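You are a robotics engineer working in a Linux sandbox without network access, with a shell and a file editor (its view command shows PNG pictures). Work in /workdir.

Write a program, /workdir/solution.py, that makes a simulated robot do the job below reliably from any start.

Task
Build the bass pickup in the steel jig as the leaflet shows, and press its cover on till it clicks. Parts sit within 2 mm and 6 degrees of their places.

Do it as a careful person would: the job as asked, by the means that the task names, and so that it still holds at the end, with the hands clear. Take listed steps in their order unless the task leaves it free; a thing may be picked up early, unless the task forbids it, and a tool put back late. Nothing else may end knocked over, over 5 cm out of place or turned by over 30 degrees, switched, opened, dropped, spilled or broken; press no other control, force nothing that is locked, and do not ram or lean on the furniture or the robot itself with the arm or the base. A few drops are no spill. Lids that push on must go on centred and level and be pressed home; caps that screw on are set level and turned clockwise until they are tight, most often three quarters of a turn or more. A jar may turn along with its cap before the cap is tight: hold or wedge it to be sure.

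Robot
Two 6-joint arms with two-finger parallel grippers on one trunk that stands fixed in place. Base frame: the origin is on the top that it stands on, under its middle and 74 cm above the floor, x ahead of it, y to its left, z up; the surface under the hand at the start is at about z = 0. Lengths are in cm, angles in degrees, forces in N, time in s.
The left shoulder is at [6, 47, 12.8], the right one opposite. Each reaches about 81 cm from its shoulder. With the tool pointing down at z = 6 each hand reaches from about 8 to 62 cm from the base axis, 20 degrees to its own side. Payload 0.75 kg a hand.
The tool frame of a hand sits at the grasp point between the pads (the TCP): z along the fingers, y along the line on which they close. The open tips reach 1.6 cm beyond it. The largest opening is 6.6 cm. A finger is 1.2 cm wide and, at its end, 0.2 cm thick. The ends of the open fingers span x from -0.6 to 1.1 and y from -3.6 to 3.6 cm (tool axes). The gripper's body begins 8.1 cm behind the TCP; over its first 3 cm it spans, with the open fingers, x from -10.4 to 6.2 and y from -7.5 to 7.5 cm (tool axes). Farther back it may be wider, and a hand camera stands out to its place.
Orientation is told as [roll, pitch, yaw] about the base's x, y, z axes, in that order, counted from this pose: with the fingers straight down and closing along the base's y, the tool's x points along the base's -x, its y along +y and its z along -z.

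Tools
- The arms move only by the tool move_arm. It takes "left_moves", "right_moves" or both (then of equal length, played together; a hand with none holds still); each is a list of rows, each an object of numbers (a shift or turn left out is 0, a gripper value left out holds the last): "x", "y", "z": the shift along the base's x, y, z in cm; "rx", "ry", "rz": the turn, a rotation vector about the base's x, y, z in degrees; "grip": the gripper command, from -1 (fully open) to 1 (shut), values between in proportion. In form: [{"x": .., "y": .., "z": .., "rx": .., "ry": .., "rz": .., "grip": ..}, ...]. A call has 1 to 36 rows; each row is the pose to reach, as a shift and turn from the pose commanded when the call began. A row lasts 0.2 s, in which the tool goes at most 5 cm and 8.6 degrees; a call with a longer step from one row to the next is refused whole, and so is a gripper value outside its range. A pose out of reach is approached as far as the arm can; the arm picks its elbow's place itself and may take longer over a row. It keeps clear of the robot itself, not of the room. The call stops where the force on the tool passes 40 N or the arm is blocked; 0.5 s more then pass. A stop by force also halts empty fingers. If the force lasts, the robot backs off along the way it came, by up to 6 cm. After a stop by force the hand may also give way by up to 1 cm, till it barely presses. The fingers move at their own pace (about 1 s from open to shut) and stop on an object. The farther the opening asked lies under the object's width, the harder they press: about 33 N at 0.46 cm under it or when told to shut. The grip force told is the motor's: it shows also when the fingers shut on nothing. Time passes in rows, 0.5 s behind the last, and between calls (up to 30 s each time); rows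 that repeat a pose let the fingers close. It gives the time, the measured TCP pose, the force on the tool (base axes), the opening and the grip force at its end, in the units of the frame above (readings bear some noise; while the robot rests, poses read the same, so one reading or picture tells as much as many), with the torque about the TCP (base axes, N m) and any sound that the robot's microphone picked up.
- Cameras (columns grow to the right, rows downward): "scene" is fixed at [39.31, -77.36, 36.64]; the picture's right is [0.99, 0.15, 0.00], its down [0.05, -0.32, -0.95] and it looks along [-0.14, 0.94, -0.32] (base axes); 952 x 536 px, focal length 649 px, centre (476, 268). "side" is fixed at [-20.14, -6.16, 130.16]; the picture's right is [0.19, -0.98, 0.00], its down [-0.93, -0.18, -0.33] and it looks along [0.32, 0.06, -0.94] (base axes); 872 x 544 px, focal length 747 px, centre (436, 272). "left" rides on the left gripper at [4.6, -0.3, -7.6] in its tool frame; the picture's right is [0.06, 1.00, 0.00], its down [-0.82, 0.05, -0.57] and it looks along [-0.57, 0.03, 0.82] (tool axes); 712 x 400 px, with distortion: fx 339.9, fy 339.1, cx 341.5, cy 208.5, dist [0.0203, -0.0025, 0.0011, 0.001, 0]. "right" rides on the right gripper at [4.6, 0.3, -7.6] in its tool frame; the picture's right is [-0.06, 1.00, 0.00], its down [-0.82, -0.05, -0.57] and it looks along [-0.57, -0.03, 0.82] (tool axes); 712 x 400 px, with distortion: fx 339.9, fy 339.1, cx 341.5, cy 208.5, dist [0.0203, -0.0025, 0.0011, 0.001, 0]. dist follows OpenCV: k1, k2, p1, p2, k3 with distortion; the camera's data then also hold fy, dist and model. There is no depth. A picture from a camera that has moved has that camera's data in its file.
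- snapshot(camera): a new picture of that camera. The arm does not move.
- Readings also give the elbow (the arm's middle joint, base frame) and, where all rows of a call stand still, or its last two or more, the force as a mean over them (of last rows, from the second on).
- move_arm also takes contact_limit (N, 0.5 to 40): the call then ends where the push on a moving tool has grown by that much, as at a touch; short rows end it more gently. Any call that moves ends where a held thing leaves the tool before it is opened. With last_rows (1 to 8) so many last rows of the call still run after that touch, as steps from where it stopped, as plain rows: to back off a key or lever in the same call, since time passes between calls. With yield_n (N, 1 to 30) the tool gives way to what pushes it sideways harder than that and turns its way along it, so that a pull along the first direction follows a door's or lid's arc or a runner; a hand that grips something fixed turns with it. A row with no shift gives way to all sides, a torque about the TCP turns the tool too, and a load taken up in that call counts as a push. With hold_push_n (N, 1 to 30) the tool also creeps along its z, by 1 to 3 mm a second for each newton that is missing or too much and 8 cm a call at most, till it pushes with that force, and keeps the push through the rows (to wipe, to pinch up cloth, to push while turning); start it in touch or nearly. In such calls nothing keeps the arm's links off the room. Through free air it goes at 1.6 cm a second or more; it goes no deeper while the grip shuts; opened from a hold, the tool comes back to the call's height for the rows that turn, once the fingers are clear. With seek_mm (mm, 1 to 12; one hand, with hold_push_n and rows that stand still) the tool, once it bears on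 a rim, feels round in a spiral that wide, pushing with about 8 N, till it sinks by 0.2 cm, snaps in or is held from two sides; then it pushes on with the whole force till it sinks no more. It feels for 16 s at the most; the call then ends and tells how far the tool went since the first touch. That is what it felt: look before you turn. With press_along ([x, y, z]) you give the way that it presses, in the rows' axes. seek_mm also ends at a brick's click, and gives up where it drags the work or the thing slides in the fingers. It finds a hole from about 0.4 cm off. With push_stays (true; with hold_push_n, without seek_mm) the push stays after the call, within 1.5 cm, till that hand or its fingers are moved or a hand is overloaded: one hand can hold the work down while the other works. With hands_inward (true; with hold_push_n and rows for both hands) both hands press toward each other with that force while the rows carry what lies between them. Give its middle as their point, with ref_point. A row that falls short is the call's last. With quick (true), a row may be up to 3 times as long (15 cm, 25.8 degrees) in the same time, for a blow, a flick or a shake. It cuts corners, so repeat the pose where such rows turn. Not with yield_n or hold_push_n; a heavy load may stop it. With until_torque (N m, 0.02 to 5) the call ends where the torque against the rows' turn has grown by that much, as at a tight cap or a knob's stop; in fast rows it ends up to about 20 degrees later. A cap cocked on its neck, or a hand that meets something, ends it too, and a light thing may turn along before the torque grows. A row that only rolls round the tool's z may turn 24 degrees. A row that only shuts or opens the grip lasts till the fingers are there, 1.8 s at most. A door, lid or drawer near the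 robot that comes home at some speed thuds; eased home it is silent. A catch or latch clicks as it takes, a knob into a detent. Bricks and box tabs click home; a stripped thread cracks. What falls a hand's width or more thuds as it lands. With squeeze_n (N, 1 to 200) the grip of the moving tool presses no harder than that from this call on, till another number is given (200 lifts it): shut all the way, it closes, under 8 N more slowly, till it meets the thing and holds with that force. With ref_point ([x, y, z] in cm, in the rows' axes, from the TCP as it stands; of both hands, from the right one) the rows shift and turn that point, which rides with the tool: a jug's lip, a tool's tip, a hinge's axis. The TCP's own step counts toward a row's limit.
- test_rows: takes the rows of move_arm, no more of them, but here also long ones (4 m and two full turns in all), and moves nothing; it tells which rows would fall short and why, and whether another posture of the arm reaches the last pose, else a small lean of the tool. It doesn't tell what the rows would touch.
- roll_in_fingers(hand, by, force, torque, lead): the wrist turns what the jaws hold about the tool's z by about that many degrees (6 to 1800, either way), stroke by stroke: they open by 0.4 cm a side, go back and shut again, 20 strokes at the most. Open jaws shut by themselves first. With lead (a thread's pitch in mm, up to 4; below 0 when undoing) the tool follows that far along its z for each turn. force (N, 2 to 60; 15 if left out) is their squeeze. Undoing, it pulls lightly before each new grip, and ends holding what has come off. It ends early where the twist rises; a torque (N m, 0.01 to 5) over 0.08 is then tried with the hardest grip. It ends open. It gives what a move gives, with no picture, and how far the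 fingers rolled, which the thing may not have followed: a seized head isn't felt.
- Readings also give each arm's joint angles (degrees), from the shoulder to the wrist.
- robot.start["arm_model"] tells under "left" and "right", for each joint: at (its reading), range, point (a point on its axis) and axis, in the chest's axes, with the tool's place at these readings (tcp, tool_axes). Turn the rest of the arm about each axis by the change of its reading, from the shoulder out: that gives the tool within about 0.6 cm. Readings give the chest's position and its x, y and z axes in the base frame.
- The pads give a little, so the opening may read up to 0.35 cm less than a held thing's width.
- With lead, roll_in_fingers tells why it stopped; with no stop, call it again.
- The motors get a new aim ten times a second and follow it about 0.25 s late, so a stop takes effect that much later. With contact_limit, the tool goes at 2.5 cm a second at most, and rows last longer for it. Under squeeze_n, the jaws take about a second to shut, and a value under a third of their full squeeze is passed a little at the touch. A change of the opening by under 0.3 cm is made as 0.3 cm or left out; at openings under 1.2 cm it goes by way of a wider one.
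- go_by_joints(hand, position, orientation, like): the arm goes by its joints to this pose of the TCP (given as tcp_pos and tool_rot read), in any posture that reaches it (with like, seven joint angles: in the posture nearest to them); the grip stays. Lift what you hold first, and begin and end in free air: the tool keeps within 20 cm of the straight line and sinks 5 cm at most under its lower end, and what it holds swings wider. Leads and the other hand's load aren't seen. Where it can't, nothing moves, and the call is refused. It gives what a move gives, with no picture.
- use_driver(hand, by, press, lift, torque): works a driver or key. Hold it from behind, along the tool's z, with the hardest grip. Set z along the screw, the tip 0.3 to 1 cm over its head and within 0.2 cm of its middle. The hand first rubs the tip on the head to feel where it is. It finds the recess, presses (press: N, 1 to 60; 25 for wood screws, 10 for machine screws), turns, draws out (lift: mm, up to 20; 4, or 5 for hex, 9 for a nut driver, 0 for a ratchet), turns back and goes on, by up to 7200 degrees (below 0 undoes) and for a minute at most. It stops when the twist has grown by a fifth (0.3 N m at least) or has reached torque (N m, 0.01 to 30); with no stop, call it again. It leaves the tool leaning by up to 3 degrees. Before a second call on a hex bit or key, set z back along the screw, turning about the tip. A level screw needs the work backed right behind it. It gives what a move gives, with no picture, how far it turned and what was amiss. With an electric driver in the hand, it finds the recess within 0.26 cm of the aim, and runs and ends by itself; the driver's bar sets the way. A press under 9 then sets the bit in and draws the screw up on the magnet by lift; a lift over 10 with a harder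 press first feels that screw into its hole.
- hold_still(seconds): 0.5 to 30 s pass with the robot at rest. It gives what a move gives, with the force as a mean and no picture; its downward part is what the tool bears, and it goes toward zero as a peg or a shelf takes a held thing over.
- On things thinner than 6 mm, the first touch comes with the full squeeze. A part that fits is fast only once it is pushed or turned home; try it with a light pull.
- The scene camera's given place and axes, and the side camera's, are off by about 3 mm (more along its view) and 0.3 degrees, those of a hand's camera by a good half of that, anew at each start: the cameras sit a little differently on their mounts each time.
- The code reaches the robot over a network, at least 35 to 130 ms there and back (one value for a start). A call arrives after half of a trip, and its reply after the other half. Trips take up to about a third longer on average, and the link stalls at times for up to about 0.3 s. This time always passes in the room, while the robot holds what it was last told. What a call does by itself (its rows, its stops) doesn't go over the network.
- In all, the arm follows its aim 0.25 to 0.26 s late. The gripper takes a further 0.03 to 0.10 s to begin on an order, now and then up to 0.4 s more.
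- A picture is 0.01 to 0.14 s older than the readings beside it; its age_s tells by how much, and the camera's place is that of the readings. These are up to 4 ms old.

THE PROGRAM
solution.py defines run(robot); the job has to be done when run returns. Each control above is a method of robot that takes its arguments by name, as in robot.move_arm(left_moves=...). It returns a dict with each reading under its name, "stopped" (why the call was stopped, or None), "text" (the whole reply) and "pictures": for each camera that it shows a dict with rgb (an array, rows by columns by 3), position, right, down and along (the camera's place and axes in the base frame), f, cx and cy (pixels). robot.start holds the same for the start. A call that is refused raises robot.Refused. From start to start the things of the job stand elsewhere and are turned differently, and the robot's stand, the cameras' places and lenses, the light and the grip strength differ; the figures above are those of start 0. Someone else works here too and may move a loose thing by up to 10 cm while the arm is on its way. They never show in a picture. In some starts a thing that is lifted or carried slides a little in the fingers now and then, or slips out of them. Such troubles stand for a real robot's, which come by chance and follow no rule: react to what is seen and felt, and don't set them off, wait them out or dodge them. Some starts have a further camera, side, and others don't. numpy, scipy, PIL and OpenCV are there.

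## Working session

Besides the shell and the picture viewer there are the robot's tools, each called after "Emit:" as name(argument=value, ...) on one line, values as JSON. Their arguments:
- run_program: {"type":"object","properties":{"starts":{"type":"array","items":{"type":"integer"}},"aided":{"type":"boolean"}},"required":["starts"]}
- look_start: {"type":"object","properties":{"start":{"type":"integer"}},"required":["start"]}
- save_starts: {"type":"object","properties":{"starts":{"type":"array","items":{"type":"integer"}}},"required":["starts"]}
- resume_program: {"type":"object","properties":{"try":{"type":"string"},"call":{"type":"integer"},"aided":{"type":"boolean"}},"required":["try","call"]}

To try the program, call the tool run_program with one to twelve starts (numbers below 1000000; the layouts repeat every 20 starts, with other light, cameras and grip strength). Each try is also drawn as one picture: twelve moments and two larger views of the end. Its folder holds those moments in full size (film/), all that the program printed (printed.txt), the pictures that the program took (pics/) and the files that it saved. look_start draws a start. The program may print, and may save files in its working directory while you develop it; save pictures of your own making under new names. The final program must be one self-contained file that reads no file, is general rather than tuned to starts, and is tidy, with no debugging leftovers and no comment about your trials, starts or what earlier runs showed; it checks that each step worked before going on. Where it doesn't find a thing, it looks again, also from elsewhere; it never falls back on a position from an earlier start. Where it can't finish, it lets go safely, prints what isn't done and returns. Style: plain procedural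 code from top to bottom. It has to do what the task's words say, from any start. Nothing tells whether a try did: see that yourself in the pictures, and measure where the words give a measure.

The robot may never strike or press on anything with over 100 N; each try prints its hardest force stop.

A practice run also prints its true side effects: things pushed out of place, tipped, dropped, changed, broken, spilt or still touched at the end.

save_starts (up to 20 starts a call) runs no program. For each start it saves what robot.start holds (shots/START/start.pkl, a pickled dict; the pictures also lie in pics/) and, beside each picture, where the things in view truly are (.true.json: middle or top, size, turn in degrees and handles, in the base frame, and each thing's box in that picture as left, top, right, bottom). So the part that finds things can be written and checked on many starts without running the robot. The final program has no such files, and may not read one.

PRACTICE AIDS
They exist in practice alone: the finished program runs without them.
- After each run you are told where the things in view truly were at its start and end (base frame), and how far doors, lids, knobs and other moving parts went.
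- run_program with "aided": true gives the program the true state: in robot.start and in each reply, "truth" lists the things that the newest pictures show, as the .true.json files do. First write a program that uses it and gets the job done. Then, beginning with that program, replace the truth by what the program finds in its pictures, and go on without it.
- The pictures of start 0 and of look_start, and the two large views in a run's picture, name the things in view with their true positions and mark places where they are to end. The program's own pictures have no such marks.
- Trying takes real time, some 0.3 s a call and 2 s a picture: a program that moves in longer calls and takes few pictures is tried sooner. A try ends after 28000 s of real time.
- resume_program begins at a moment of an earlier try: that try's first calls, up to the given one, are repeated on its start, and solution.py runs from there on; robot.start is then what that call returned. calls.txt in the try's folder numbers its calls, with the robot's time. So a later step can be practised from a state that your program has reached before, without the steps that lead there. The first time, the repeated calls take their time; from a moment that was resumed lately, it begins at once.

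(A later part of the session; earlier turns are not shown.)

```bash
cd /workdir; python3 -c "
import json,glob,os
for s in range(20):
    T={}
    for c in ['scene','side','left','right']:
        f=f'shots/{s}/pics/000_{c}.true.json'
        if os.path.exists(f):
            for t in json.load(open(f))['things']:
                T[(t['name'],tuple(t['centre']))]=t
    print('---',s,[os.path.basename(x) for x in glob.glob(f'shots/{s}/pics/*.png')])
    for k in sorted(T):
        t=T[k]; print('  ',t['name'],t['centre'],t['size'],t['yaw'],t['tilt'],t['foot_top_z'], {a:b for a,b in t.items() if a not in ('name','centre','size','yaw','tilt','foot_top_z','box')} or '')
"; python3 -c "import cv2,scipy,numpy;print(cv2.__version__,scipy.__version__,numpy.__version__)"; python3 -c "import matplotlib"; python3 -c "import torch"; python3 -c "import sklearn"; which gcc g++ cc
```

```text
--- 0 ['000_scene.png', '000_left.png', '000_right.png', '000_side.png']
   base plate [40.8, 23.5, 1.8] [9.2, 4.6, 1.8] -90.0 0 [0.9, 2.7] 
   ferrite bar [22.2, 23.5, 2.0] [6.0, 1.2, 0.8] -90.0 0 [1.6, 2.4] 
   ferrite bar [26.8, 23.5, 2.0] [6.0, 1.2, 0.8] -90.0 0 [1.6, 2.4] 
   pickup cover [42.7, -8.5, 2.0] [9.7, 5.1, 2.3] -91.0 10 [0.0, 4.0] 
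   pole board [32.8, -17.5, 0.7] [17.0, 25.0, 1.3] -90.0 0 [0.0, 1.3] 
   pole piece [16.8, -24.7, 0.9] [0.9, 0.9, 1.8] 5.0 0 [0.0, 1.8] 
   pole piece [17.4, -20.8, 0.9] [0.9, 0.9, 1.8] 127.0 0 [0.0, 1.8] 
   pole piece [18.6, -32.4, 0.9] [0.9, 0.9, 1.8] 89.0 0 [0.0, 1.8] 
   pole piece [34.0, -13.7, 1.8] [0.9, 0.9, 1.8] -93.0 0 [0.9, 2.7] 
   pole piece [34.4, -25.7, 1.8] [0.9, 0.9, 1.8] -50.0 0 [0.9, 2.7] 
   pole piece [35.4, -20.3, 1.8] [0.9, 0.9, 1.8] 56.0 0 [0.9, 2.7] 
   pole piece [40.9, -21.9, 1.8] [0.9, 0.9, 1.8] 163.0 0 [0.9, 2.7] 
   pole piece [42.5, -15.5, 1.8] [0.9, 0.9, 1.8] -98.0 0 [0.9, 2.7] 
   steel pickup jig [30.0, 3.0, 1.0] [14.4, 9.0, 2.0] -90.0 0 [0.0, 2.0] 
   wound coil [22.9, 32.6, 1.5] [9.0, 2.2, 1.3] -70.0 10 [0.0, 2.9] 
   wound coil [37.5, 13.8, 1.2] [9.0, 2.2, 1.3] 6.0 21 [0.0, 2.3] 
--- 1 ['000_scene.png', '000_left.png', '000_right.png', '000_side.png']
   base plate [35.4, 33.1, 1.8] [9.2, 4.6, 1.8] 113.0 0 [0.9, 2.7] 
   coil board [27.7, 28.0, 0.8] [17.0, 25.0, 1.6] -95.0 0 [0.0, 1.6] 
   ferrite bar [17.9, 28.8, 2.0] [6.0, 1.2, 0.8] -95.0 0 [1.6, 2.4] 
   ferrite bar [22.5, 28.4, 2.0] [6.0, 1.2, 0.8] -95.0 0 [1.6, 2.4] 
   leaflet [52.6, 12.9, 13.3] [42.0, 19.3, 26.5] -90.0 0 [0.0, 26.5] 
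   pickup cover [38.5, -20.1, 1.9] [9.7, 5.1, 2.3] -34.0 8 [0.0, 3.8] 
   pole piece [11.1, -21.6, 0.9] [0.9, 0.9, 1.8] 111.0 0 [0.0, 1.8] 
   pole piece [19.4, -10.5, 1.8] [0.9, 0.9, 1.8] -78.0 0 [0.9, 2.7] 
   pole piece [19.6, -24.3, 0.9] [0.9, 0.9, 1.8] -69.0 0 [0.0, 1.8] 
   pole piece [19.9, -8.0, 1.8] [0.9, 0.9, 1.8] -95.0 0 [0.9, 2.7] 
   pole piece [21.8, -20.4, 1.8] [0.9, 0.9, 1.8] 143.0 0 [0.9, 2.7] 
   pole piece [26.8, -7.2, 1.8] [0.9, 0.9, 1.8] 146.0 0 [0.9, 2.7] 
   pole piece [27.4, -19.3, 1.8] [0.9, 0.9, 1.8] 25.0 0 [0.9, 2.7] 
   pole piece [36.0, -4.6, 1.8] [0.9, 0.9, 1.8] -51.0 0 [0.9, 2.7] 
   wound coil [23.3, 36.8, 1.6] [9.0, 2.2, 1.3] -26.0 0 [0.9, 2.2] 
   wound coil [26.7, 20.9, 1.6] [9.0, 2.2, 1.3] 157.0 0 [0.9, 2.2] 
--- 2 ['000_scene.png', '000_left.png', '000_right.png', '000_side.png']
   base plate [37.6, 14.1, 1.5] [9.2, 4.6, 1.8] 1.0 17 [0.0, 3.1] 
   ferrite bar [22.2, 23.5, 2.0] [6.0, 1.2, 0.8] -90.0 0 [1.6, 2.4] 
   ferrite bar [26.8, 23.5, 2.0] [6.0, 1.2, 0.8] -90.0 0 [1.6, 2.4] 
   pickup cover [41.0, -23.4, 2.1] [9.7, 5.1, 2.3] -140.0 0 [0.9, 3.2] 
   pole board [32.0, -17.5, 0.7] [17.0, 25.0, 1.3] -90.0 0 [0.0, 1.3] 
   pole piece [13.4, -27.4, 0.9] [0.9, 0.9, 1.8] 78.0 0 [0.0, 1.8] 
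   pole piece [20.3, -17.8, 1.8] [0.9, 0.9, 1.8] 35.0 0 [0.9, 2.7] 
   pole piece [20.5, -22.3, 1.8] [0.9, 0.9, 1.8] -22.0 0 [0.9, 2.7] 
   pole piece [26.4, -21.9, 1.8] [0.9, 0.9, 1.8] -25.0 0 [0.9, 2.7] 
   pole piece [33.5, -24.0, 1.8] [0.9, 0.9, 1.8] -131.0 0 [0.9, 2.7] 
   pole piece [34.8, -10.0, 1.8] [0.9, 0.9, 1.8] -155.0 0 [0.9, 2.7] 
   pole piece [37.2, -15.7, 1.8] [0.9, 0.9, 1.8] -21.0 0 [0.9, 2.7] 
   pole piece [43.2, -14.2, 1.8] [0.9, 0.9, 1.8] -79.0 0 [0.9, 2.7] 
   steel pickup jig [30.0, 3.0, 1.0] [14.4, 9.0, 2.0] -90.0 0 [0.0, 2.0] 
   wound coil [35.0, 23.5, 1.6] [9.0, 2.2, 1.3] -90.0 0 [0.9, 2.2] 
   wound coil [44.4, 22.5, 1.6] [9.0, 2.2, 1.3] -75.0 0 [0.9, 2.2] 
--- 3 ['000_scene.png', '000_left.png', '000_right.png', '000_side.png']
   base plate [32.5, 32.3, 1.7] [9.2, 4.6, 1.8] 58.0 10 [0.0, 3.5] 
   ferrite bar [12.2, 23.5, 2.0] [6.0, 1.2, 0.8] -90.0 0 [1.6, 2.4] 
   ferrite bar [16.8, 23.5, 2.0] [6.0, 1.2, 0.8] -90.0 0 [1.6, 2.4] 
   leaflet [47.5, 3.0, 13.3] [42.0, 19.3, 26.5] -90.0 0 [0.0, 26.5] 
   pickup cover [33.6, -25.6, 1.8] [9.7, 5.1, 2.3] 89.0 7 [0.0, 3.6] 
   pole board [23.2, -16.6, 0.7] [17.0, 25.0, 1.3] -91.0 0 [0.0, 1.3] 
   pole piece [2.3, -28.8, 0.9] [0.9, 0.9, 1.8] 8.0 0 [0.0, 1.8] 
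   pole piece [3.4, -21.8, 0.9] [0.9, 0.9, 1.8] -176.0 0 [0.0, 1.8] 
   pole piece [8.8, -18.9, 0.9] [0.9, 0.9, 1.8] -172.0 0 [0.0, 1.8] 
   pole piece [11.6, -9.5, 1.8] [0.9, 0.9, 1.8] 22.0 0 [0.9, 2.7] 
   pole piece [22.3, -24.7, 1.8] [0.9, 0.9, 1.8] -62.0 0 [0.9, 2.7] 
   pole piece [25.9, -10.9, 1.8] [0.9, 0.9, 1.8] 54.0 0 [0.9, 2.7] 
   pole piece [27.2, -25.1, 1.8] [0.9, 0.9, 1.8] -106.0 0 [0.9, 2.7] 
   pole piece [27.9, -7.2, 0.5] [0.9, 0.9, 1.8] -1.0 90 [-0.2, 1.1] 
   wound coil [20.2, 23.5, 1.6] [9.0, 2.2, 1.3] -90.0 0 [0.9, 2.2] 
   wound coil [25.0, 23.5, 1.6] [9.0, 2.2, 1.3] -90.0 0 [0.9, 2.2] 
--- 4 ['000_scene.png', '000_left.png', '000_right.png', '000_side.png']
   base plate [26.0, 31.9, 1.8] [9.2, 4.6, 1.8] 1.0 0 [0.9, 2.7] 
   coil board [22.0, 23.5, 0.8] [17.0, 25.0, 1.6] -90.0 0 [0.0, 1.6] 
   ferrite bar [12.2, 23.5, 2.0] [6.0, 1.2, 0.8] -90.0 0 [1.6, 2.4] 
   ferrite bar [16.8, 23.5, 2.0] [6.0, 1.2, 0.8] -90.0 0 [1.6, 2.4] 
   leaflet [46.5, 4.1, 13.3] [42.0, 19.3, 26.5] -91.0 0 [0.0, 26.5] 
   pickup cover [24.6, -20.0, 2.1] [9.7, 5.1, 2.3] 1.0 0 [0.9, 3.2] 
   pole piece [4.4, -22.1, 0.9] [0.9, 0.9, 1.8] 33.0 0 [0.0, 1.8] 
   pole piece [8.6, -28.6, 0.9] [0.9, 0.9, 1.8] 4.0 0 [0.0, 1.8] 
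   pole piece [11.6, -17.0, 1.8] [0.9, 0.9, 1.8] -178.0 0 [0.9, 2.7] 
   pole piece [17.4, -22.2, 1.8] [0.9, 0.9, 1.8] 129.0 0 [0.9, 2.7] 
   pole piece [21.5, -14.4, 1.8] [0.9, 0.9, 1.8] -82.0 0 [0.9, 2.7] 
   pole piece [22.8, -9.6, 1.8] [0.9, 0.9, 1.8] -105.0 0 [0.9, 2.7] 
   pole piece [28.3, -8.1, 0.5] [0.9, 0.9, 1.8] 175.0 90 [0.0, 0.9] 
   pole piece [35.2, -21.2, 0.9] [0.9, 0.9, 1.8] -64.0 0 [0.0, 1.8] 
   wound coil [25.0, 23.5, 1.6] [9.0, 2.2, 1.3] -90.0 0 [0.9, 2.2] 
   wound coil [28.9, 14.3, 1.3] [9.0, 2.2, 1.3] 17.0 18 [0.0, 2.7] 
--- 5 ['000_scene.png', '000_left.png', '000_right.png', '000_side.png']
   base plate [43.4, 25.0, 1.8] [9.2, 4.6, 1.8] 34.0 0 [0.9, 2.7] 
   coil board [32.0, 18.5, 0.8] [17.0, 25.0, 1.6] -90.0 0 [0.0, 1.6] 
   ferrite bar [22.2, 18.5, 2.0] [6.0, 1.2, 0.8] -90.0 0 [1.6, 2.4] 
   ferrite bar [26.8, 18.5, 2.0] [6.0, 1.2, 0.8] -90.0 0 [1.6, 2.4] 
   pickup cover [41.0, -27.8, 2.1] [9.7, 5.1, 2.3] 0.0 0 [0.9, 3.2] 
   pole piece [16.2, -30.3, 0.9] [0.9, 0.9, 1.8] -176.0 0 [0.0, 1.8] 
   pole piece [23.6, -35.3, 0.9] [0.9, 0.9, 1.8] -5.0 0 [0.0, 1.8] 
   pole piece [24.3, -29.0, 1.8] [0.9, 0.9, 1.8] 68.0 0 [0.9, 2.7] 
   pole piece [25.8, -31.7, 0.9] [0.9, 0.9, 1.8] -94.0 0 [0.0, 1.8] 
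   pole piece [26.3, -13.0, 0.9] [0.9, 0.9, 1.8] -123.0 0 [0.0, 1.8] 
   pole piece [31.4, -21.7, 1.8] [0.9, 0.9, 1.8] -137.0 0 [0.9, 2.7] 
   pole piece [32.8, -17.7, 1.8] [0.9, 0.9, 1.8] 81.0 0 [0.9, 2.7] 
   pole piece [33.5, -14.8, 1.8] [0.9, 0.9, 1.8] 43.0 0 [0.9, 2.7] 
   steel pickup jig [30.0, -2.0, 1.0] [14.4, 9.0, 2.0] -90.0 0 [0.0, 2.0] 
   wound coil [26.3, 11.1, 1.6] [9.0, 2.2, 1.3] 150.0 0 [0.9, 2.2] 
   wound coil [38.1, 13.3, 1.6] [9.0, 2.2, 1.3] 95.0 0 [0.9, 2.2] 
--- 6 ['000_scene.png', '000_left.png', '000_right.png', '000_side.png']
   base plate [29.8, 26.3, 1.6] [9.2, 4.6, 1.8] -157.0 12 [0.0, 3.3] 
   ferrite bar [7.7, 16.7, 2.0] [6.0, 1.2, 0.8] -89.0 0 [1.6, 2.4] 
   ferrite bar [12.3, 16.7, 2.0] [6.0, 1.2, 0.8] -89.0 0 [1.6, 2.4] 
   leaflet [42.5, -2.0, 13.3] [42.0, 19.3, 26.5] -90.0 0 [0.0, 26.5] 
   pickup cover [23.2, -21.6, 2.1] [9.7, 5.1, 2.3] -89.0 0 [0.9, 3.2] 
   pole piece [1.2, -30.5, 0.9] [0.9, 0.9, 1.8] -130.0 0 [0.0, 1.8] 
   pole piece [4.1, -34.4, 0.9] [0.9, 0.9, 1.8] -47.0 0 [0.0, 1.8] 
   pole piece [10.3, -34.0, 0.9] [0.9, 0.9, 1.8] 85.0 0 [0.0, 1.8] 
   pole piece [18.5, -31.2, 0.5] [0.9, 0.9, 1.8] -175.0 90 [0.0, 0.9] 
   pole piece [18.5, -14.3, 1.8] [0.9, 0.9, 1.8] -152.0 0 [0.9, 2.7] 
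   pole piece [21.5, -29.7, 1.8] [0.9, 0.9, 1.8] -86.0 0 [0.9, 2.7] 
   pole piece [23.5, -14.2, 1.8] [0.9, 0.9, 1.8] -178.0 0 [0.9, 2.7] 
   pole piece [28.6, -17.0, 1.8] [0.9, 0.9, 1.8] -84.0 0 [0.9, 2.7] 
   steel pickup jig [15.0, -2.0, 1.0] [14.4, 9.0, 2.0] -90.0 0 [0.0, 2.0] 
   wound coil [14.2, 26.4, 1.4] [9.0, 2.2, 1.3] -111.0 9 [0.0, 2.8] 
   wound coil [25.6, 15.7, 1.6] [9.0, 2.2, 1.3] -153.0 0 [0.9, 2.2] 
--- 7 ['000_scene.png', '000_left.png', '000_right.png', '000_side.png']
   base plate [42.5, 21.0, 1.8] [9.2, 4.6, 1.8] 104.0 0 [0.9, 2.7] 
   coil board [32.0, 28.5, 0.8] [17.0, 25.0, 1.6] -90.0 0 [0.0, 1.6] 
   ferrite bar [22.2, 28.5, 2.0] [6.0, 1.2, 0.8] -90.0 0 [1.6, 2.4] 
   ferrite bar [26.8, 28.5, 2.0] [6.0, 1.2, 0.8] -90.0 0 [1.6, 2.4] 
   pickup cover [35.7, -8.7, 2.1] [9.7, 5.1, 2.3] -143.0 0 [0.9, 3.2] 
   pole piece [14.9, -17.4, 0.9] [0.9, 0.9, 1.8] 43.0 0 [0.0, 1.8] 
   pole piece [18.7, -17.8, 0.5] [0.9, 0.9, 1.8] -96.0 90 [-0.2, 1.1] 
   pole piece [20.3, -8.1, 1.8] [0.9, 0.9, 1.8] 19.0 0 [0.9, 2.7] 
   pole piece [25.7, -11.0, 1.8] [0.9, 0.9, 1.8] -103.0 0 [0.9, 2.7] 
   pole piece [26.9, -19.7, 1.8] [0.9, 0.9, 1.8] -82.0 0 [0.9, 2.7] 
   pole piece [28.5, -16.6, 1.8] [0.9, 0.9, 1.8] -160.0 0 [0.9, 2.7] 
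   pole piece [33.6, -17.2, 1.8] [0.9, 0.9, 1.8] -112.0 0 [0.9, 2.7] 
   pole piece [37.6, -21.9, 0.5] [0.9, 0.9, 1.8] 179.0 90 [-0.2, 1.1] 
   steel pickup jig [30.0, 8.0, 1.0] [14.4, 9.0, 2.0] -90.0 0 [0.0, 2.0] 
   wound coil [30.2, 28.5, 1.6] [9.0, 2.2, 1.3] -90.0 0 [0.9, 2.2] 
   wound coil [40.7, 36.0, 1.6] [9.0, 2.2, 1.3] 39.0 0 [0.9, 2.2] 
--- 8 ['000_scene.png', '000_left.png', '000_right.png', '000_side.png']
   base plate [43.0, 34.4, 1.8] [9.2, 4.6, 1.8] -179.0 0 [0.9, 2.7] 
   coil board [32.0, 28.5, 0.8] [17.0, 25.0, 1.6] -90.0 0 [0.0, 1.6] 
   ferrite bar [22.2, 28.5, 2.0] [6.0, 1.2, 0.8] -90.0 0 [1.6, 2.4] 
   ferrite bar [26.8, 28.5, 2.0] [6.0, 1.2, 0.8] -90.0 0 [1.6, 2.4] 
   pickup cover [38.0, -12.5, 2.1] [9.7, 5.1, 2.3] -90.0 0 [0.9, 3.2] 
   pole board [32.0, -12.5, 0.7] [17.0, 25.0, 1.3] -90.0 0 [0.0, 1.3] 
   pole piece [18.9, -20.9, 0.9] [0.9, 0.9, 1.8] -87.0 0 [0.0, 1.8] 
   pole piece [21.8, -15.6, 1.8] [0.9, 0.9, 1.8] 83.0 0 [0.9, 2.7] 
   pole piece [24.5, -22.9, 0.9] [0.9, 0.9, 1.8] 93.0 0 [0.0, 1.8] 
   pole piece [32.1, -12.0, 1.8] [0.9, 0.9, 1.8] -70.0 0 [0.9, 2.7] 
   pole piece [36.3, -4.9, 1.8] [0.9, 0.9, 1.8] 150.0 0 [0.9, 2.7] 
   pole piece [42.2, -5.3, 1.8] [0.9, 0.9, 1.8] 145.0 0 [0.9, 2.7] 
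   pole piece [42.6, -15.9, 1.8] [0.9, 0.9, 1.8] -145.0 0 [0.9, 2.7] 
   pole piece [45.5, -8.2, 0.5] [0.9, 0.9, 1.8] -95.0 90 [0.0, 0.9] 
   wound coil [21.9, 20.1, 1.6] [9.0, 2.2, 1.3] -167.0 0 [0.9, 2.2] 
   wound coil [42.8, 23.2, 1.6] [9.0, 2.2, 1.3] -54.0 0 [0.9, 2.2] 
--- 9 ['000_scene.png', '000_left.png', '000_right.png', '000_side.png']
   base plate [32.2, 25.3, 1.8] [9.2, 4.6, 1.8] -4.0 0 [0.9, 2.7] 
   ferrite bar [17.2, 18.5, 2.0] [6.0, 1.2, 0.8] -90.0 0 [1.6, 2.4] 
   ferrite bar [21.8, 18.5, 2.0] [6.0, 1.2, 0.8] -90.0 0 [1.6, 2.4] 
   leaflet [52.5, -2.0, 13.3] [42.0, 19.3, 26.5] -90.0 0 [0.0, 26.5] 
   pickup cover [29.9, -20.4, 2.1] [9.7, 5.1, 2.3] -70.0 0 [0.9, 3.2] 
   pole board [27.0, -22.5, 0.7] [17.0, 25.0, 1.3] -90.0 0 [0.0, 1.3] 
   pole piece [10.6, -25.1, 0.9] [0.9, 0.9, 1.8] -22.0 0 [0.0, 1.8] 
   pole piece [11.3, -20.7, 0.9] [0.9, 0.9, 1.8] -59.0 0 [0.0, 1.8] 
   pole piece [20.0, -35.1, 0.9] [0.9, 0.9, 1.8] 32.0 0 [0.0, 1.8] 
   pole piece [25.6, -30.2, 1.8] [0.9, 0.9, 1.8] -87.0 0 [0.9, 2.7] 
   pole piece [28.0, -12.9, 0.9] [0.9, 0.9, 1.8] 77.0 0 [0.0, 1.8] 
   pole piece [29.5, -29.7, 1.8] [0.9, 0.9, 1.8] 11.0 0 [0.9, 2.7] 
   pole piece [38.6, -28.5, 1.8] [0.9, 0.9, 1.8] 141.0 0 [0.9, 2.7] 
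   pole piece [40.3, -14.2, 0.9] [0.9, 0.9, 1.8] -160.0 0 [0.0, 1.8] 
   wound coil [18.2, 11.0, 1.6] [9.0, 2.2, 1.3] 25.0 0 [0.9, 2.2] 
   wound coil [21.3, 28.0, 1.1] [9.0, 2.2, 1.3] 0.0 29 [0.0, 2.2] 
--- 10 ['000_scene.png', '000_left.png', '000_right.png', '000_side.png']
   base plate [47.7, 26.9, 1.8] [9.2, 4.6, 1.8] -91.0 0 [0.9, 2.7] 
   ferrite bar [27.6, 27.3, 2.0] [6.0, 1.2, 0.8] -91.0 0 [1.6, 2.4] 
   ferrite bar [32.2, 27.2, 2.0] [6.0, 1.2, 0.8] -91.0 0 [1.6, 2.4] 
   pickup cover [42.0, -7.0, 2.1] [9.7, 5.1, 2.3] -141.0 0 [0.9, 3.2] 
   pole board [37.8, -10.9, 0.7] [17.0, 25.0, 1.3] -84.0 0 [0.0, 1.3] 
   pole piece [18.4, -25.2, 0.9] [0.9, 0.9, 1.8] 6.0 0 [0.0, 1.8] 
   pole piece [21.9, -23.1, 0.9] [0.9, 0.9, 1.8] -47.0 0 [0.0, 1.8] 
   pole piece [25.2, -2.7, 0.5] [0.9, 0.9, 1.8] 6.0 90 [0.0, 0.9] 
   pole piece [25.5, -26.6, 0.9] [0.9, 0.9, 1.8] -155.0 0 [0.0, 1.8] 
   pole piece [35.5, -21.1, 0.5] [0.9, 0.9, 1.8] 0.0 90 [-0.2, 1.1] 
   pole piece [37.5, -17.1, 1.8] [0.9, 0.9, 1.8] -67.0 0 [0.9, 2.7] 
   pole piece [41.5, -17.0, 1.8] [0.9, 0.9, 1.8] 40.0 0 [0.9, 2.7] 
   pole piece [49.5, -15.6, 1.8] [0.9, 0.9, 1.8] -11.0 0 [0.9, 2.7] 
   steel pickup jig [35.0, 8.0, 1.0] [14.4, 9.0, 2.0] -90.0 0 [0.0, 2.0] 
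   wound coil [26.9, 37.4, 1.3] [9.0, 2.2, 1.3] 63.0 9 [0.0, 2.6] 
   wound coil [37.6, 22.1, 1.6] [9.0, 2.2, 1.3] 74.0 0 [0.9, 2.2] 
--- 11 ['000_scene.png', '000_left.png', '000_right.png', '000_side.png']
   base plate [25.8, 15.2, 1.8] [9.2, 4.6, 1.8] 6.0 0 [0.9, 2.7] 
   coil board [32.0, 23.5, 0.8] [17.0, 25.0, 1.6] -90.0 0 [0.0, 1.6] 
   ferrite bar [22.2, 23.5, 2.0] [6.0, 1.2, 0.8] -90.0 0 [1.6, 2.4] 
   ferrite bar [26.8, 23.5, 2.0] [6.0, 1.2, 0.8] -90.0 0 [1.6, 2.4] 
   pickup cover [41.2, -12.3, 2.1] [9.7, 5.1, 2.3] -167.0 0 [0.9, 3.2] 
   pole piece [14.7, -23.7, 0.9] [0.9, 0.9, 1.8] -45.0 0 [0.0, 1.8] 
   pole piece [16.7, -20.1, 0.9] [0.9, 0.9, 1.8] -165.0 0 [0.0, 1.8] 
   pole piece [23.4, -28.5, 0.9] [0.9, 0.9, 1.8] -73.0 0 [0.0, 1.8] 
   pole piece [24.5, -11.2, 1.8] [0.9, 0.9, 1.8] -75.0 0 [0.9, 2.7] 
   pole piece [27.1, -8.2, 0.9] [0.9, 0.9, 1.8] 127.0 0 [0.0, 1.8] 
   pole piece [30.6, -10.9, 1.8] [0.9, 0.9, 1.8] 134.0 0 [0.9, 2.7] 
   pole piece [31.1, -18.6, 1.8] [0.9, 0.9, 1.8] 1.0 0 [0.9, 2.7] 
   pole piece [34.8, -26.8, 0.9] [0.9, 0.9, 1.8] -127.0 0 [0.0, 1.8] 
   steel pickup jig [30.0, 3.0, 1.0] [14.4, 9.0, 2.0] -90.0 0 [0.0, 2.0] 
   wound coil [18.8, 32.8, 1.2] [9.0, 2.2, 1.3] -179.0 34 [0.0, 2.3] 
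   wound coil [29.7, 32.9, 1.3] [9.0, 2.2, 1.3] -12.0 19 [0.0, 2.6] 
--- 12 ['000_scene.png', '000_left.png', '000_right.png', '000_side.png']
   base plate [18.4, 31.9, 1.6] [9.2, 4.6, 1.8] -5.0 19 [0.0, 3.1] 
   ferrite bar [17.9, 22.6, 2.0] [6.0, 1.2, 0.8] -95.0 0 [1.6, 2.4] 
   ferrite bar [22.5, 22.2, 2.0] [6.0, 1.2, 0.8] -95.0 0 [1.6, 2.4] 
   leaflet [52.5, 3.0, 13.3] [42.0, 19.3, 26.5] -90.0 0 [0.0, 26.5] 
   pickup cover [34.9, -15.4, 2.1] [9.7, 5.1, 2.3] -99.0 0 [0.9, 3.2] 
   pole piece [10.1, -18.0, 0.9] [0.9, 0.9, 1.8] -134.0 0 [0.0, 1.8] 
   pole piece [13.3, -20.2, 0.9] [0.9, 0.9, 1.8] -124.0 0 [0.0, 1.8] 
   pole piece [13.4, -7.8, 0.5] [0.9, 0.9, 1.8] 88.0 90 [0.0, 0.9] 
   pole piece [15.1, -15.8, 1.8] [0.9, 0.9, 1.8] 57.0 0 [0.9, 2.7] 
   pole piece [22.1, -8.0, 0.5] [0.9, 0.9, 1.8] 60.0 90 [0.0, 0.9] 
   pole piece [29.0, -23.6, 1.8] [0.9, 0.9, 1.8] -145.0 0 [0.9, 2.7] 
   pole piece [38.0, -27.2, 0.9] [0.9, 0.9, 1.8] -78.0 0 [0.0, 1.8] 
   pole piece [40.6, -10.6, 0.9] [0.9, 0.9, 1.8] -70.0 0 [0.0, 1.8] 
   steel pickup jig [25.0, 3.0, 1.0] [14.4, 9.0, 2.0] -90.0 0 [0.0, 2.0] 
   wound coil [31.1, 21.1, 1.6] [9.0, 2.2, 1.3] 141.0 0 [0.9, 2.2] 
   wound coil [38.6, 30.4, 1.3] [9.0, 2.2, 1.3] 42.0 10 [0.0, 2.7] 
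--- 13 ['000_scene.png', '000_left.png', '000_right.png', '000_side.png']
   base plate [26.6, 28.1, 1.8] [9.2, 4.6, 1.8] -88.0 0 [0.9, 2.7] 
   ferrite bar [8.0, 27.3, 2.0] [6.0, 1.2, 0.8] -88.0 0 [1.6, 2.4] 
   ferrite bar [12.6, 27.5, 2.0] [6.0, 1.2, 0.8] -88.0 0 [1.6, 2.4] 
   leaflet [42.8, 11.1, 13.3] [42.0, 19.3, 26.5] -91.0 0 [0.0, 26.5] 
   pickup cover [24.7, -12.3, 2.1] [9.7, 5.1, 2.3] -176.0 0 [0.9, 3.2] 
   pole board [17.0, -12.5, 0.7] [17.0, 25.0, 1.3] -90.0 0 [0.0, 1.3] 
   pole piece [0.8, -20.3, 0.9] [0.9, 0.9, 1.8] 49.0 0 [0.0, 1.8] 
   pole piece [2.3, -16.7, 0.9] [0.9, 0.9, 1.8] -101.0 0 [0.0, 1.8] 
   pole piece [10.3, -25.1, 0.9] [0.9, 0.9, 1.8] 7.0 0 [0.0, 1.8] 
   pole piece [15.0, -4.2, 1.8] [0.9, 0.9, 1.8] 118.0 0 [0.9, 2.7] 
   pole piece [15.8, -21.9, 0.9] [0.9, 0.9, 1.8] 131.0 0 [0.0, 1.8] 
   pole piece [16.7, -14.4, 1.8] [0.9, 0.9, 1.8] -115.0 0 [0.9, 2.7] 
   pole piece [17.1, -17.8, 1.8] [0.9, 0.9, 1.8] -83.0 0 [0.9, 2.7] 
   pole piece [24.3, -20.0, 1.8] [0.9, 0.9, 1.8] 42.0 0 [0.9, 2.7] 
   wound coil [20.8, 27.8, 1.6] [9.0, 2.2, 1.3] -88.0 0 [0.9, 2.2] 
   wound coil [28.9, 36.9, 1.5] [9.0, 2.2, 1.3] -157.0 20 [0.0, 3.0] 
--- 14 ['000_scene.png', '000_left.png', '000_right.png', '000_side.png']
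   base plate [43.1, 34.3, 1.8] [9.2, 4.6, 1.8] -78.0 0 [0.9, 2.7] 
   ferrite bar [22.2, 33.5, 2.0] [6.0, 1.2, 0.8] -90.0 0 [1.6, 2.4] 
   ferrite bar [26.8, 33.5, 2.0] [6.0, 1.2, 0.8] -90.0 0 [1.6, 2.4] 
   pickup cover [35.0, -12.6, 2.1] [9.7, 5.1, 2.3] -68.0 0 [0.9, 3.2] 
   pole board [32.0, -7.5, 0.7] [17.0, 25.0, 1.3] -90.0 0 [0.0, 1.3] 
   pole piece [14.1, -10.8, 0.9] [0.9, 0.9, 1.8] 102.0 0 [0.0, 1.8] 
   pole piece [18.4, 1.8, 0.9] [0.9, 0.9, 1.8] -89.0 0 [0.0, 1.8] 
   pole piece [19.8, -19.0, 0.9] [0.9, 0.9, 1.8] 77.0 0 [0.0, 1.8] 
   pole piece [24.4, -9.6, 1.8] [0.9, 0.9, 1.8] -117.0 0 [0.9, 2.7] 
   pole piece [28.1, -15.2, 1.8] [0.9, 0.9, 1.8] 33.0 0 [0.9, 2.7] 
   pole piece [28.6, -11.0, 1.8] [0.9, 0.9, 1.8] -98.0 0 [0.9, 2.7] 
   pole piece [33.5, -1.2, 1.8] [0.9, 0.9, 1.8] -4.0 0 [0.9, 2.7] 
   pole piece [37.3, 0.9, 1.8] [0.9, 0.9, 1.8] -110.0 0 [0.9, 2.7] 
   steel pickup jig [30.0, 13.0, 1.0] [14.4, 9.0, 2.0] -90.0 0 [0.0, 2.0] 
   wound coil [30.2, 33.5, 1.6] [9.0, 2.2, 1.3] -90.0 0 [0.9, 2.2] 
   wound coil [31.0, 43.0, 1.3] [9.0, 2.2, 1.3] -167.0 18 [0.0, 2.5] 
--- 15 ['000_scene.png', '000_left.png', '000_right.png', '000_side.png']
   base plate [35.6, 19.5, 1.7] [9.2, 4.6, 1.8] -178.0 20 [0.0, 3.3] 
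   ferrite bar [17.2, 28.5, 2.0] [6.0, 1.2, 0.8] -90.0 0 [1.6, 2.4] 
   ferrite bar [21.8, 28.5, 2.0] [6.0, 1.2, 0.8] -90.0 0 [1.6, 2.4] 
   leaflet [52.5, 8.0, 13.3] [42.0, 19.3, 26.5] -90.0 0 [0.0, 26.5] 
   pickup cover [33.0, -12.5, 2.1] [9.7, 5.1, 2.3] -90.0 0 [0.9, 3.2] 
   pole board [27.0, -12.5, 0.7] [17.0, 25.0, 1.3] -90.0 0 [0.0, 1.3] 
   pole piece [12.4, -24.7, 0.9] [0.9, 0.9, 1.8] 170.0 0 [0.0, 1.8] 
   pole piece [13.2, -14.6, 0.5] [0.9, 0.9, 1.8] -94.0 90 [-0.2, 1.1] 
   pole piece [14.6, -5.2, 1.8] [0.9, 0.9, 1.8] 166.0 0 [0.9, 2.7] 
   pole piece [17.1, -26.5, 0.9] [0.9, 0.9, 1.8] -83.0 0 [0.0, 1.8] 
   pole piece [23.0, -20.7, 1.8] [0.9, 0.9, 1.8] -18.0 0 [0.9, 2.7] 
   pole piece [26.8, -18.6, 1.8] [0.9, 0.9, 1.8] -30.0 0 [0.9, 2.7] 
   pole piece [33.2, -21.8, 0.9] [0.9, 0.9, 1.8] -102.0 0 [0.0, 1.8] 
   pole piece [38.6, -10.0, 1.8] [0.9, 0.9, 1.8] 34.0 0 [0.9, 2.7] 
   wound coil [30.0, 28.5, 1.6] [9.0, 2.2, 1.3] -90.0 0 [0.9, 2.2] 
   wound coil [36.1, 33.2, 1.6] [9.0, 2.2, 1.3] 107.0 0 [0.9, 2.2] 
--- 16 ['000_scene.png', '000_left.png', '000_right.png', '000_side.png']
   base plate [25.8, 23.5, 1.8] [9.2, 4.6, 1.8] -90.0 0 [0.9, 2.7] 
   ferrite bar [7.2, 23.5, 2.0] [6.0, 1.2, 0.8] -90.0 0 [1.6, 2.4] 
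   ferrite bar [11.8, 23.5, 2.0] [6.0, 1.2, 0.8] -90.0 0 [1.6, 2.4] 
   leaflet [42.7, 3.3, 13.3] [42.0, 19.3, 26.5] -90.0 0 [0.0, 26.5] 
   pickup cover [23.6, -15.2, 2.1] [9.7, 5.1, 2.3] -87.0 0 [0.9, 3.2] 
   pole piece [2.1, -25.6, 0.9] [0.9, 0.9, 1.8] 45.0 0 [0.0, 1.8] 
   pole piece [5.8, -28.7, 0.9] [0.9, 0.9, 1.8] 153.0 0 [0.0, 1.8] 
   pole piece [10.0, -32.4, 0.9] [0.9, 0.9, 1.8] -32.0 0 [0.0, 1.8] 
   pole piece [14.2, -16.6, 1.8] [0.9, 0.9, 1.8] -174.0 0 [0.9, 2.7] 
   pole piece [17.1, -9.1, 1.8] [0.9, 0.9, 1.8] -98.0 0 [0.9, 2.7] 
   pole piece [17.9, -13.2, 1.8] [0.9, 0.9, 1.8] -151.0 0 [0.9, 2.7] 
   pole piece [25.2, -22.4, 1.8] [0.9, 0.9, 1.8] -103.0 0 [0.9, 2.7] 
   pole piece [28.2, -22.3, 1.8] [0.9, 0.9, 1.8] -157.0 0 [0.9, 2.7] 
   steel pickup jig [15.0, 3.0, 1.0] [14.4, 9.0, 2.0] -90.0 0 [0.0, 2.0] 
   wound coil [18.6, 15.4, 1.6] [9.0, 2.2, 1.3] -14.0 0 [0.9, 2.2] 
   wound coil [30.1, 30.8, 1.5] [9.0, 2.2, 1.3] -179.0 10 [0.0, 2.9] 
--- 17 ['000_scene.png', '000_left.png', '000_right.png', '000_side.png']
   base plate [30.4, 28.3, 1.8] [9.2, 4.6, 1.8] 95.0 0 [0.9, 2.7] 
   ferrite bar [12.2, 23.5, 2.0] [6.0, 1.2, 0.8] -90.0 0 [1.6, 2.4] 
   ferrite bar [16.8, 23.5, 2.0] [6.0, 1.2, 0.8] -90.0 0 [1.6, 2.4] 
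   leaflet [47.5, 3.0, 13.3] [42.0, 19.3, 26.5] -90.0 0 [0.0, 26.5] 
   pickup cover [28.6, -12.6, 2.1] [9.7, 5.1, 2.3] 150.0 0 [0.9, 3.2] 
   pole board [22.0, -17.5, 0.7] [17.0, 25.0, 1.3] -90.0 0 [0.0, 1.3] 
   pole piece [7.6, -32.4, 0.9] [0.9, 0.9, 1.8] -136.0 0 [0.0, 1.8] 
   pole piece [8.5, -14.1, 0.9] [0.9, 0.9, 1.8] -36.0 0 [0.0, 1.8] 
   pole piece [14.4, -30.0, 0.9] [0.9, 0.9, 1.8] -173.0 0 [0.0, 1.8] 
   pole piece [15.2, -20.0, 1.8] [0.9, 0.9, 1.8] -50.0 0 [0.9, 2.7] 
   pole piece [20.6, -8.0, 0.5] [0.9, 0.9, 1.8] -1.0 90 [-0.2, 1.1] 
   pole piece [21.2, -17.9, 1.8] [0.9, 0.9, 1.8] 80.0 0 [0.9, 2.7] 
   pole piece [22.9, -23.4, 1.8] [0.9, 0.9, 1.8] -163.0 0 [0.9, 2.7] 
   pole piece [30.8, -19.9, 1.8] [0.9, 0.9, 1.8] -25.0 0 [0.9, 2.7] 
   wound coil [18.1, 31.9, 1.6] [9.0, 2.2, 1.3] -173.0 0 [0.9, 2.2] 
   wound coil [32.3, 15.4, 1.6] [9.0, 2.2, 1.3] 41.0 0 [0.9, 2.2] 
--- 18 ['000_scene.png', '000_left.png', '000_right.png', '000_side.png']
   base plate [38.2, 9.4, 1.7] [9.2, 4.6, 1.8] -77.0 10 [0.0, 3.4] 
   ferrite bar [17.2, 18.5, 2.0] [6.0, 1.2, 0.8] -90.0 0 [1.6, 2.4] 
   ferrite bar [21.8, 18.5, 2.0] [6.0, 1.2, 0.8] -90.0 0 [1.6, 2.4] 
   leaflet [52.5, -2.0, 13.3] [42.0, 19.3, 26.5] -90.0 0 [0.0, 26.5] 
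   pickup cover [28.6, -23.4, 2.1] [9.7, 5.1, 2.3] 7.0 0 [0.9, 3.2] 
   pole board [27.0, -22.5, 0.7] [17.0, 25.0, 1.3] -90.0 0 [0.0, 1.3] 
   pole piece [10.7, -22.9, 0.9] [0.9, 0.9, 1.8] 118.0 0 [0.0, 1.8] 
   pole piece [11.8, -34.4, 0.9] [0.9, 0.9, 1.8] 121.0 0 [0.0, 1.8] 
   pole piece [16.0, -30.7, 1.8] [0.9, 0.9, 1.8] -25.0 0 [0.9, 2.7] 
   pole piece [21.6, -21.3, 1.8] [0.9, 0.9, 1.8] 27.0 0 [0.9, 2.7] 
   pole piece [26.6, -16.0, 1.8] [0.9, 0.9, 1.8] -50.0 0 [0.9, 2.7] 
   pole piece [35.4, -29.9, 1.8] [0.9, 0.9, 1.8] 1.0 0 [0.9, 2.7] 
   pole piece [37.8, -18.9, 1.8] [0.9, 0.9, 1.8] 19.0 0 [0.9, 2.7] 
   pole piece [40.3, -13.7, 0.9] [0.9, 0.9, 1.8] 179.0 0 [0.0, 1.8] 
   wound coil [16.7, 10.6, 1.6] [9.0, 2.2, 1.3] -180.0 0 [0.9, 2.2] 
   wound coil [30.2, 13.3, 1.6] [9.0, 2.2, 1.3] -87.0 0 [0.9, 2.2] 
--- 19 ['000_scene.png', '000_left.png', '000_right.png', '000_side.png']
   base plate [30.8, 23.5, 1.8] [9.2, 4.6, 1.8] -90.0 0 [0.9, 2.7] 
   ferrite bar [12.2, 23.5, 2.0] [6.0, 1.2, 0.8] -90.0 0 [1.6, 2.4] 
   ferrite bar [16.8, 23.5, 2.0] [6.0, 1.2, 0.8] -90.0 0 [1.6, 2.4] 
   leaflet [47.5, 3.0, 13.3] [42.0, 19.3, 26.5] -90.0 0 [0.0, 26.5] 
   pickup cover [29.7, -12.0, 2.1] [9.7, 5.1, 2.3] -134.0 0 [0.9, 3.2] 
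   pole board [22.0, -17.5, 0.7] [17.0, 25.0, 1.3] -90.0 0 [0.0, 1.3] 
   pole piece [2.7, -23.9, 0.9] [0.9, 0.9, 1.8] 53.0 0 [0.0, 1.8] 
   pole piece [6.4, -28.1, 0.9] [0.9, 0.9, 1.8] 58.0 0 [0.0, 1.8] 
   pole piece [8.8, -18.9, 0.9] [0.9, 0.9, 1.8] -144.0 0 [0.0, 1.8] 
   pole piece [15.3, -13.8, 1.8] [0.9, 0.9, 1.8] 12.0 0 [0.9, 2.7] 
   pole piece [15.6, -8.0, 0.5] [0.9, 0.9, 1.8] -11.0 90 [0.0, 0.9] 
   pole piece [19.0, -17.1, 1.8] [0.9, 0.9, 1.8] -41.0 0 [0.9, 2.7] 
   pole piece [21.4, -12.7, 1.8] [0.9, 0.9, 1.8] -178.0 0 [0.9, 2.7] 
   pole piece [23.8, -23.3, 1.8] [0.9, 0.9, 1.8] 167.0 0 [0.9, 2.7] 
   wound coil [29.8, 14.1, 1.1] [9.0, 2.2, 1.3] 180.0 30 [0.0, 2.2] 
   wound coil [35.8, 30.7, 0.7] [9.0, 2.2, 1.3] 89.0 0 [0.0, 1.3] 
4.12.0 1.16.1 2.3.5Traceback (most recent call last):
  File "<string>", line 1, in <module>
    import matplotlib
ModuleNotFoundError: No module named 'matplotlib'
Traceback (most recent call last):
  File "<string>", line 1, in <module>
    import torch
ModuleNotFoundError: No module named 'torch'
Traceback (most recent call last):
  File "<string>", line 1, in <module>
    import sklearn
ModuleNotFoundError: No module named 'sklearn'
which: no gcc in (/usr/local/sbin:/usr/local/bin:/usr/sbin:/usr/bin:/sbin:/bin)
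which: no g++ in (/usr/local/sbin:/usr/local/bin:/usr/sbin:/usr/bin:/sbin:/bin)
which: no cc in (/usr/local/sbin:/usr/local/bin:/usr/sbin:/usr/bin:/sbin:/bin)
```

```bash
cd /workdir; mkdir -p tmp; cat > mont.py <<'EOF'
import sys,cv2,numpy as np
def mont(files,cols,out,scale=1.0,labels=None):
    ims=[cv2.imread(f) if isinstance(f,str) else f for f in files]
    ims=[cv2.resize(i,None,fx=scale,fy=scale,interpolation=cv2.INTER_AREA if scale<1 else cv2.INTER_CUBIC) for i in ims]
    h=max(i.shape[0] for i in ims);w=max(i.shape[1] for i in ims)
    rows=(len(ims)+cols-1)//cols
    M=np.zeros((rows*h,cols*w,3),np.uint8)
    for k,i in enumerate(ims):
        r,c=divmod(k,cols);M[r*h:r*h+i.shape[0],c*w:c*w+i.shape[1]]=i
        if labels: cv2.putText(M,str(labels[k]),(c*w+4,r*h+16),cv2.FONT_HERSHEY_SIMPLEX,0.5,(0,255,255),1,cv2.LINE_AA)
    cv2.imwrite(out,M)
if __name__=='__main__':
    mont(sys.argv[4:],int(sys.argv[2]),sys.argv[1],float(sys.argv[3]),[f.split('/')[-1] for f in sys.argv[4:]])
EOF
python3 mont.py tmp/a.png 2 1 shots/{1,3,6,11}/pics/000_side.png; python3 mont.py tmp/b.png 2 1 shots/{1,3,6,11}/pics/000_scene.png
```

```text
(no output)
```

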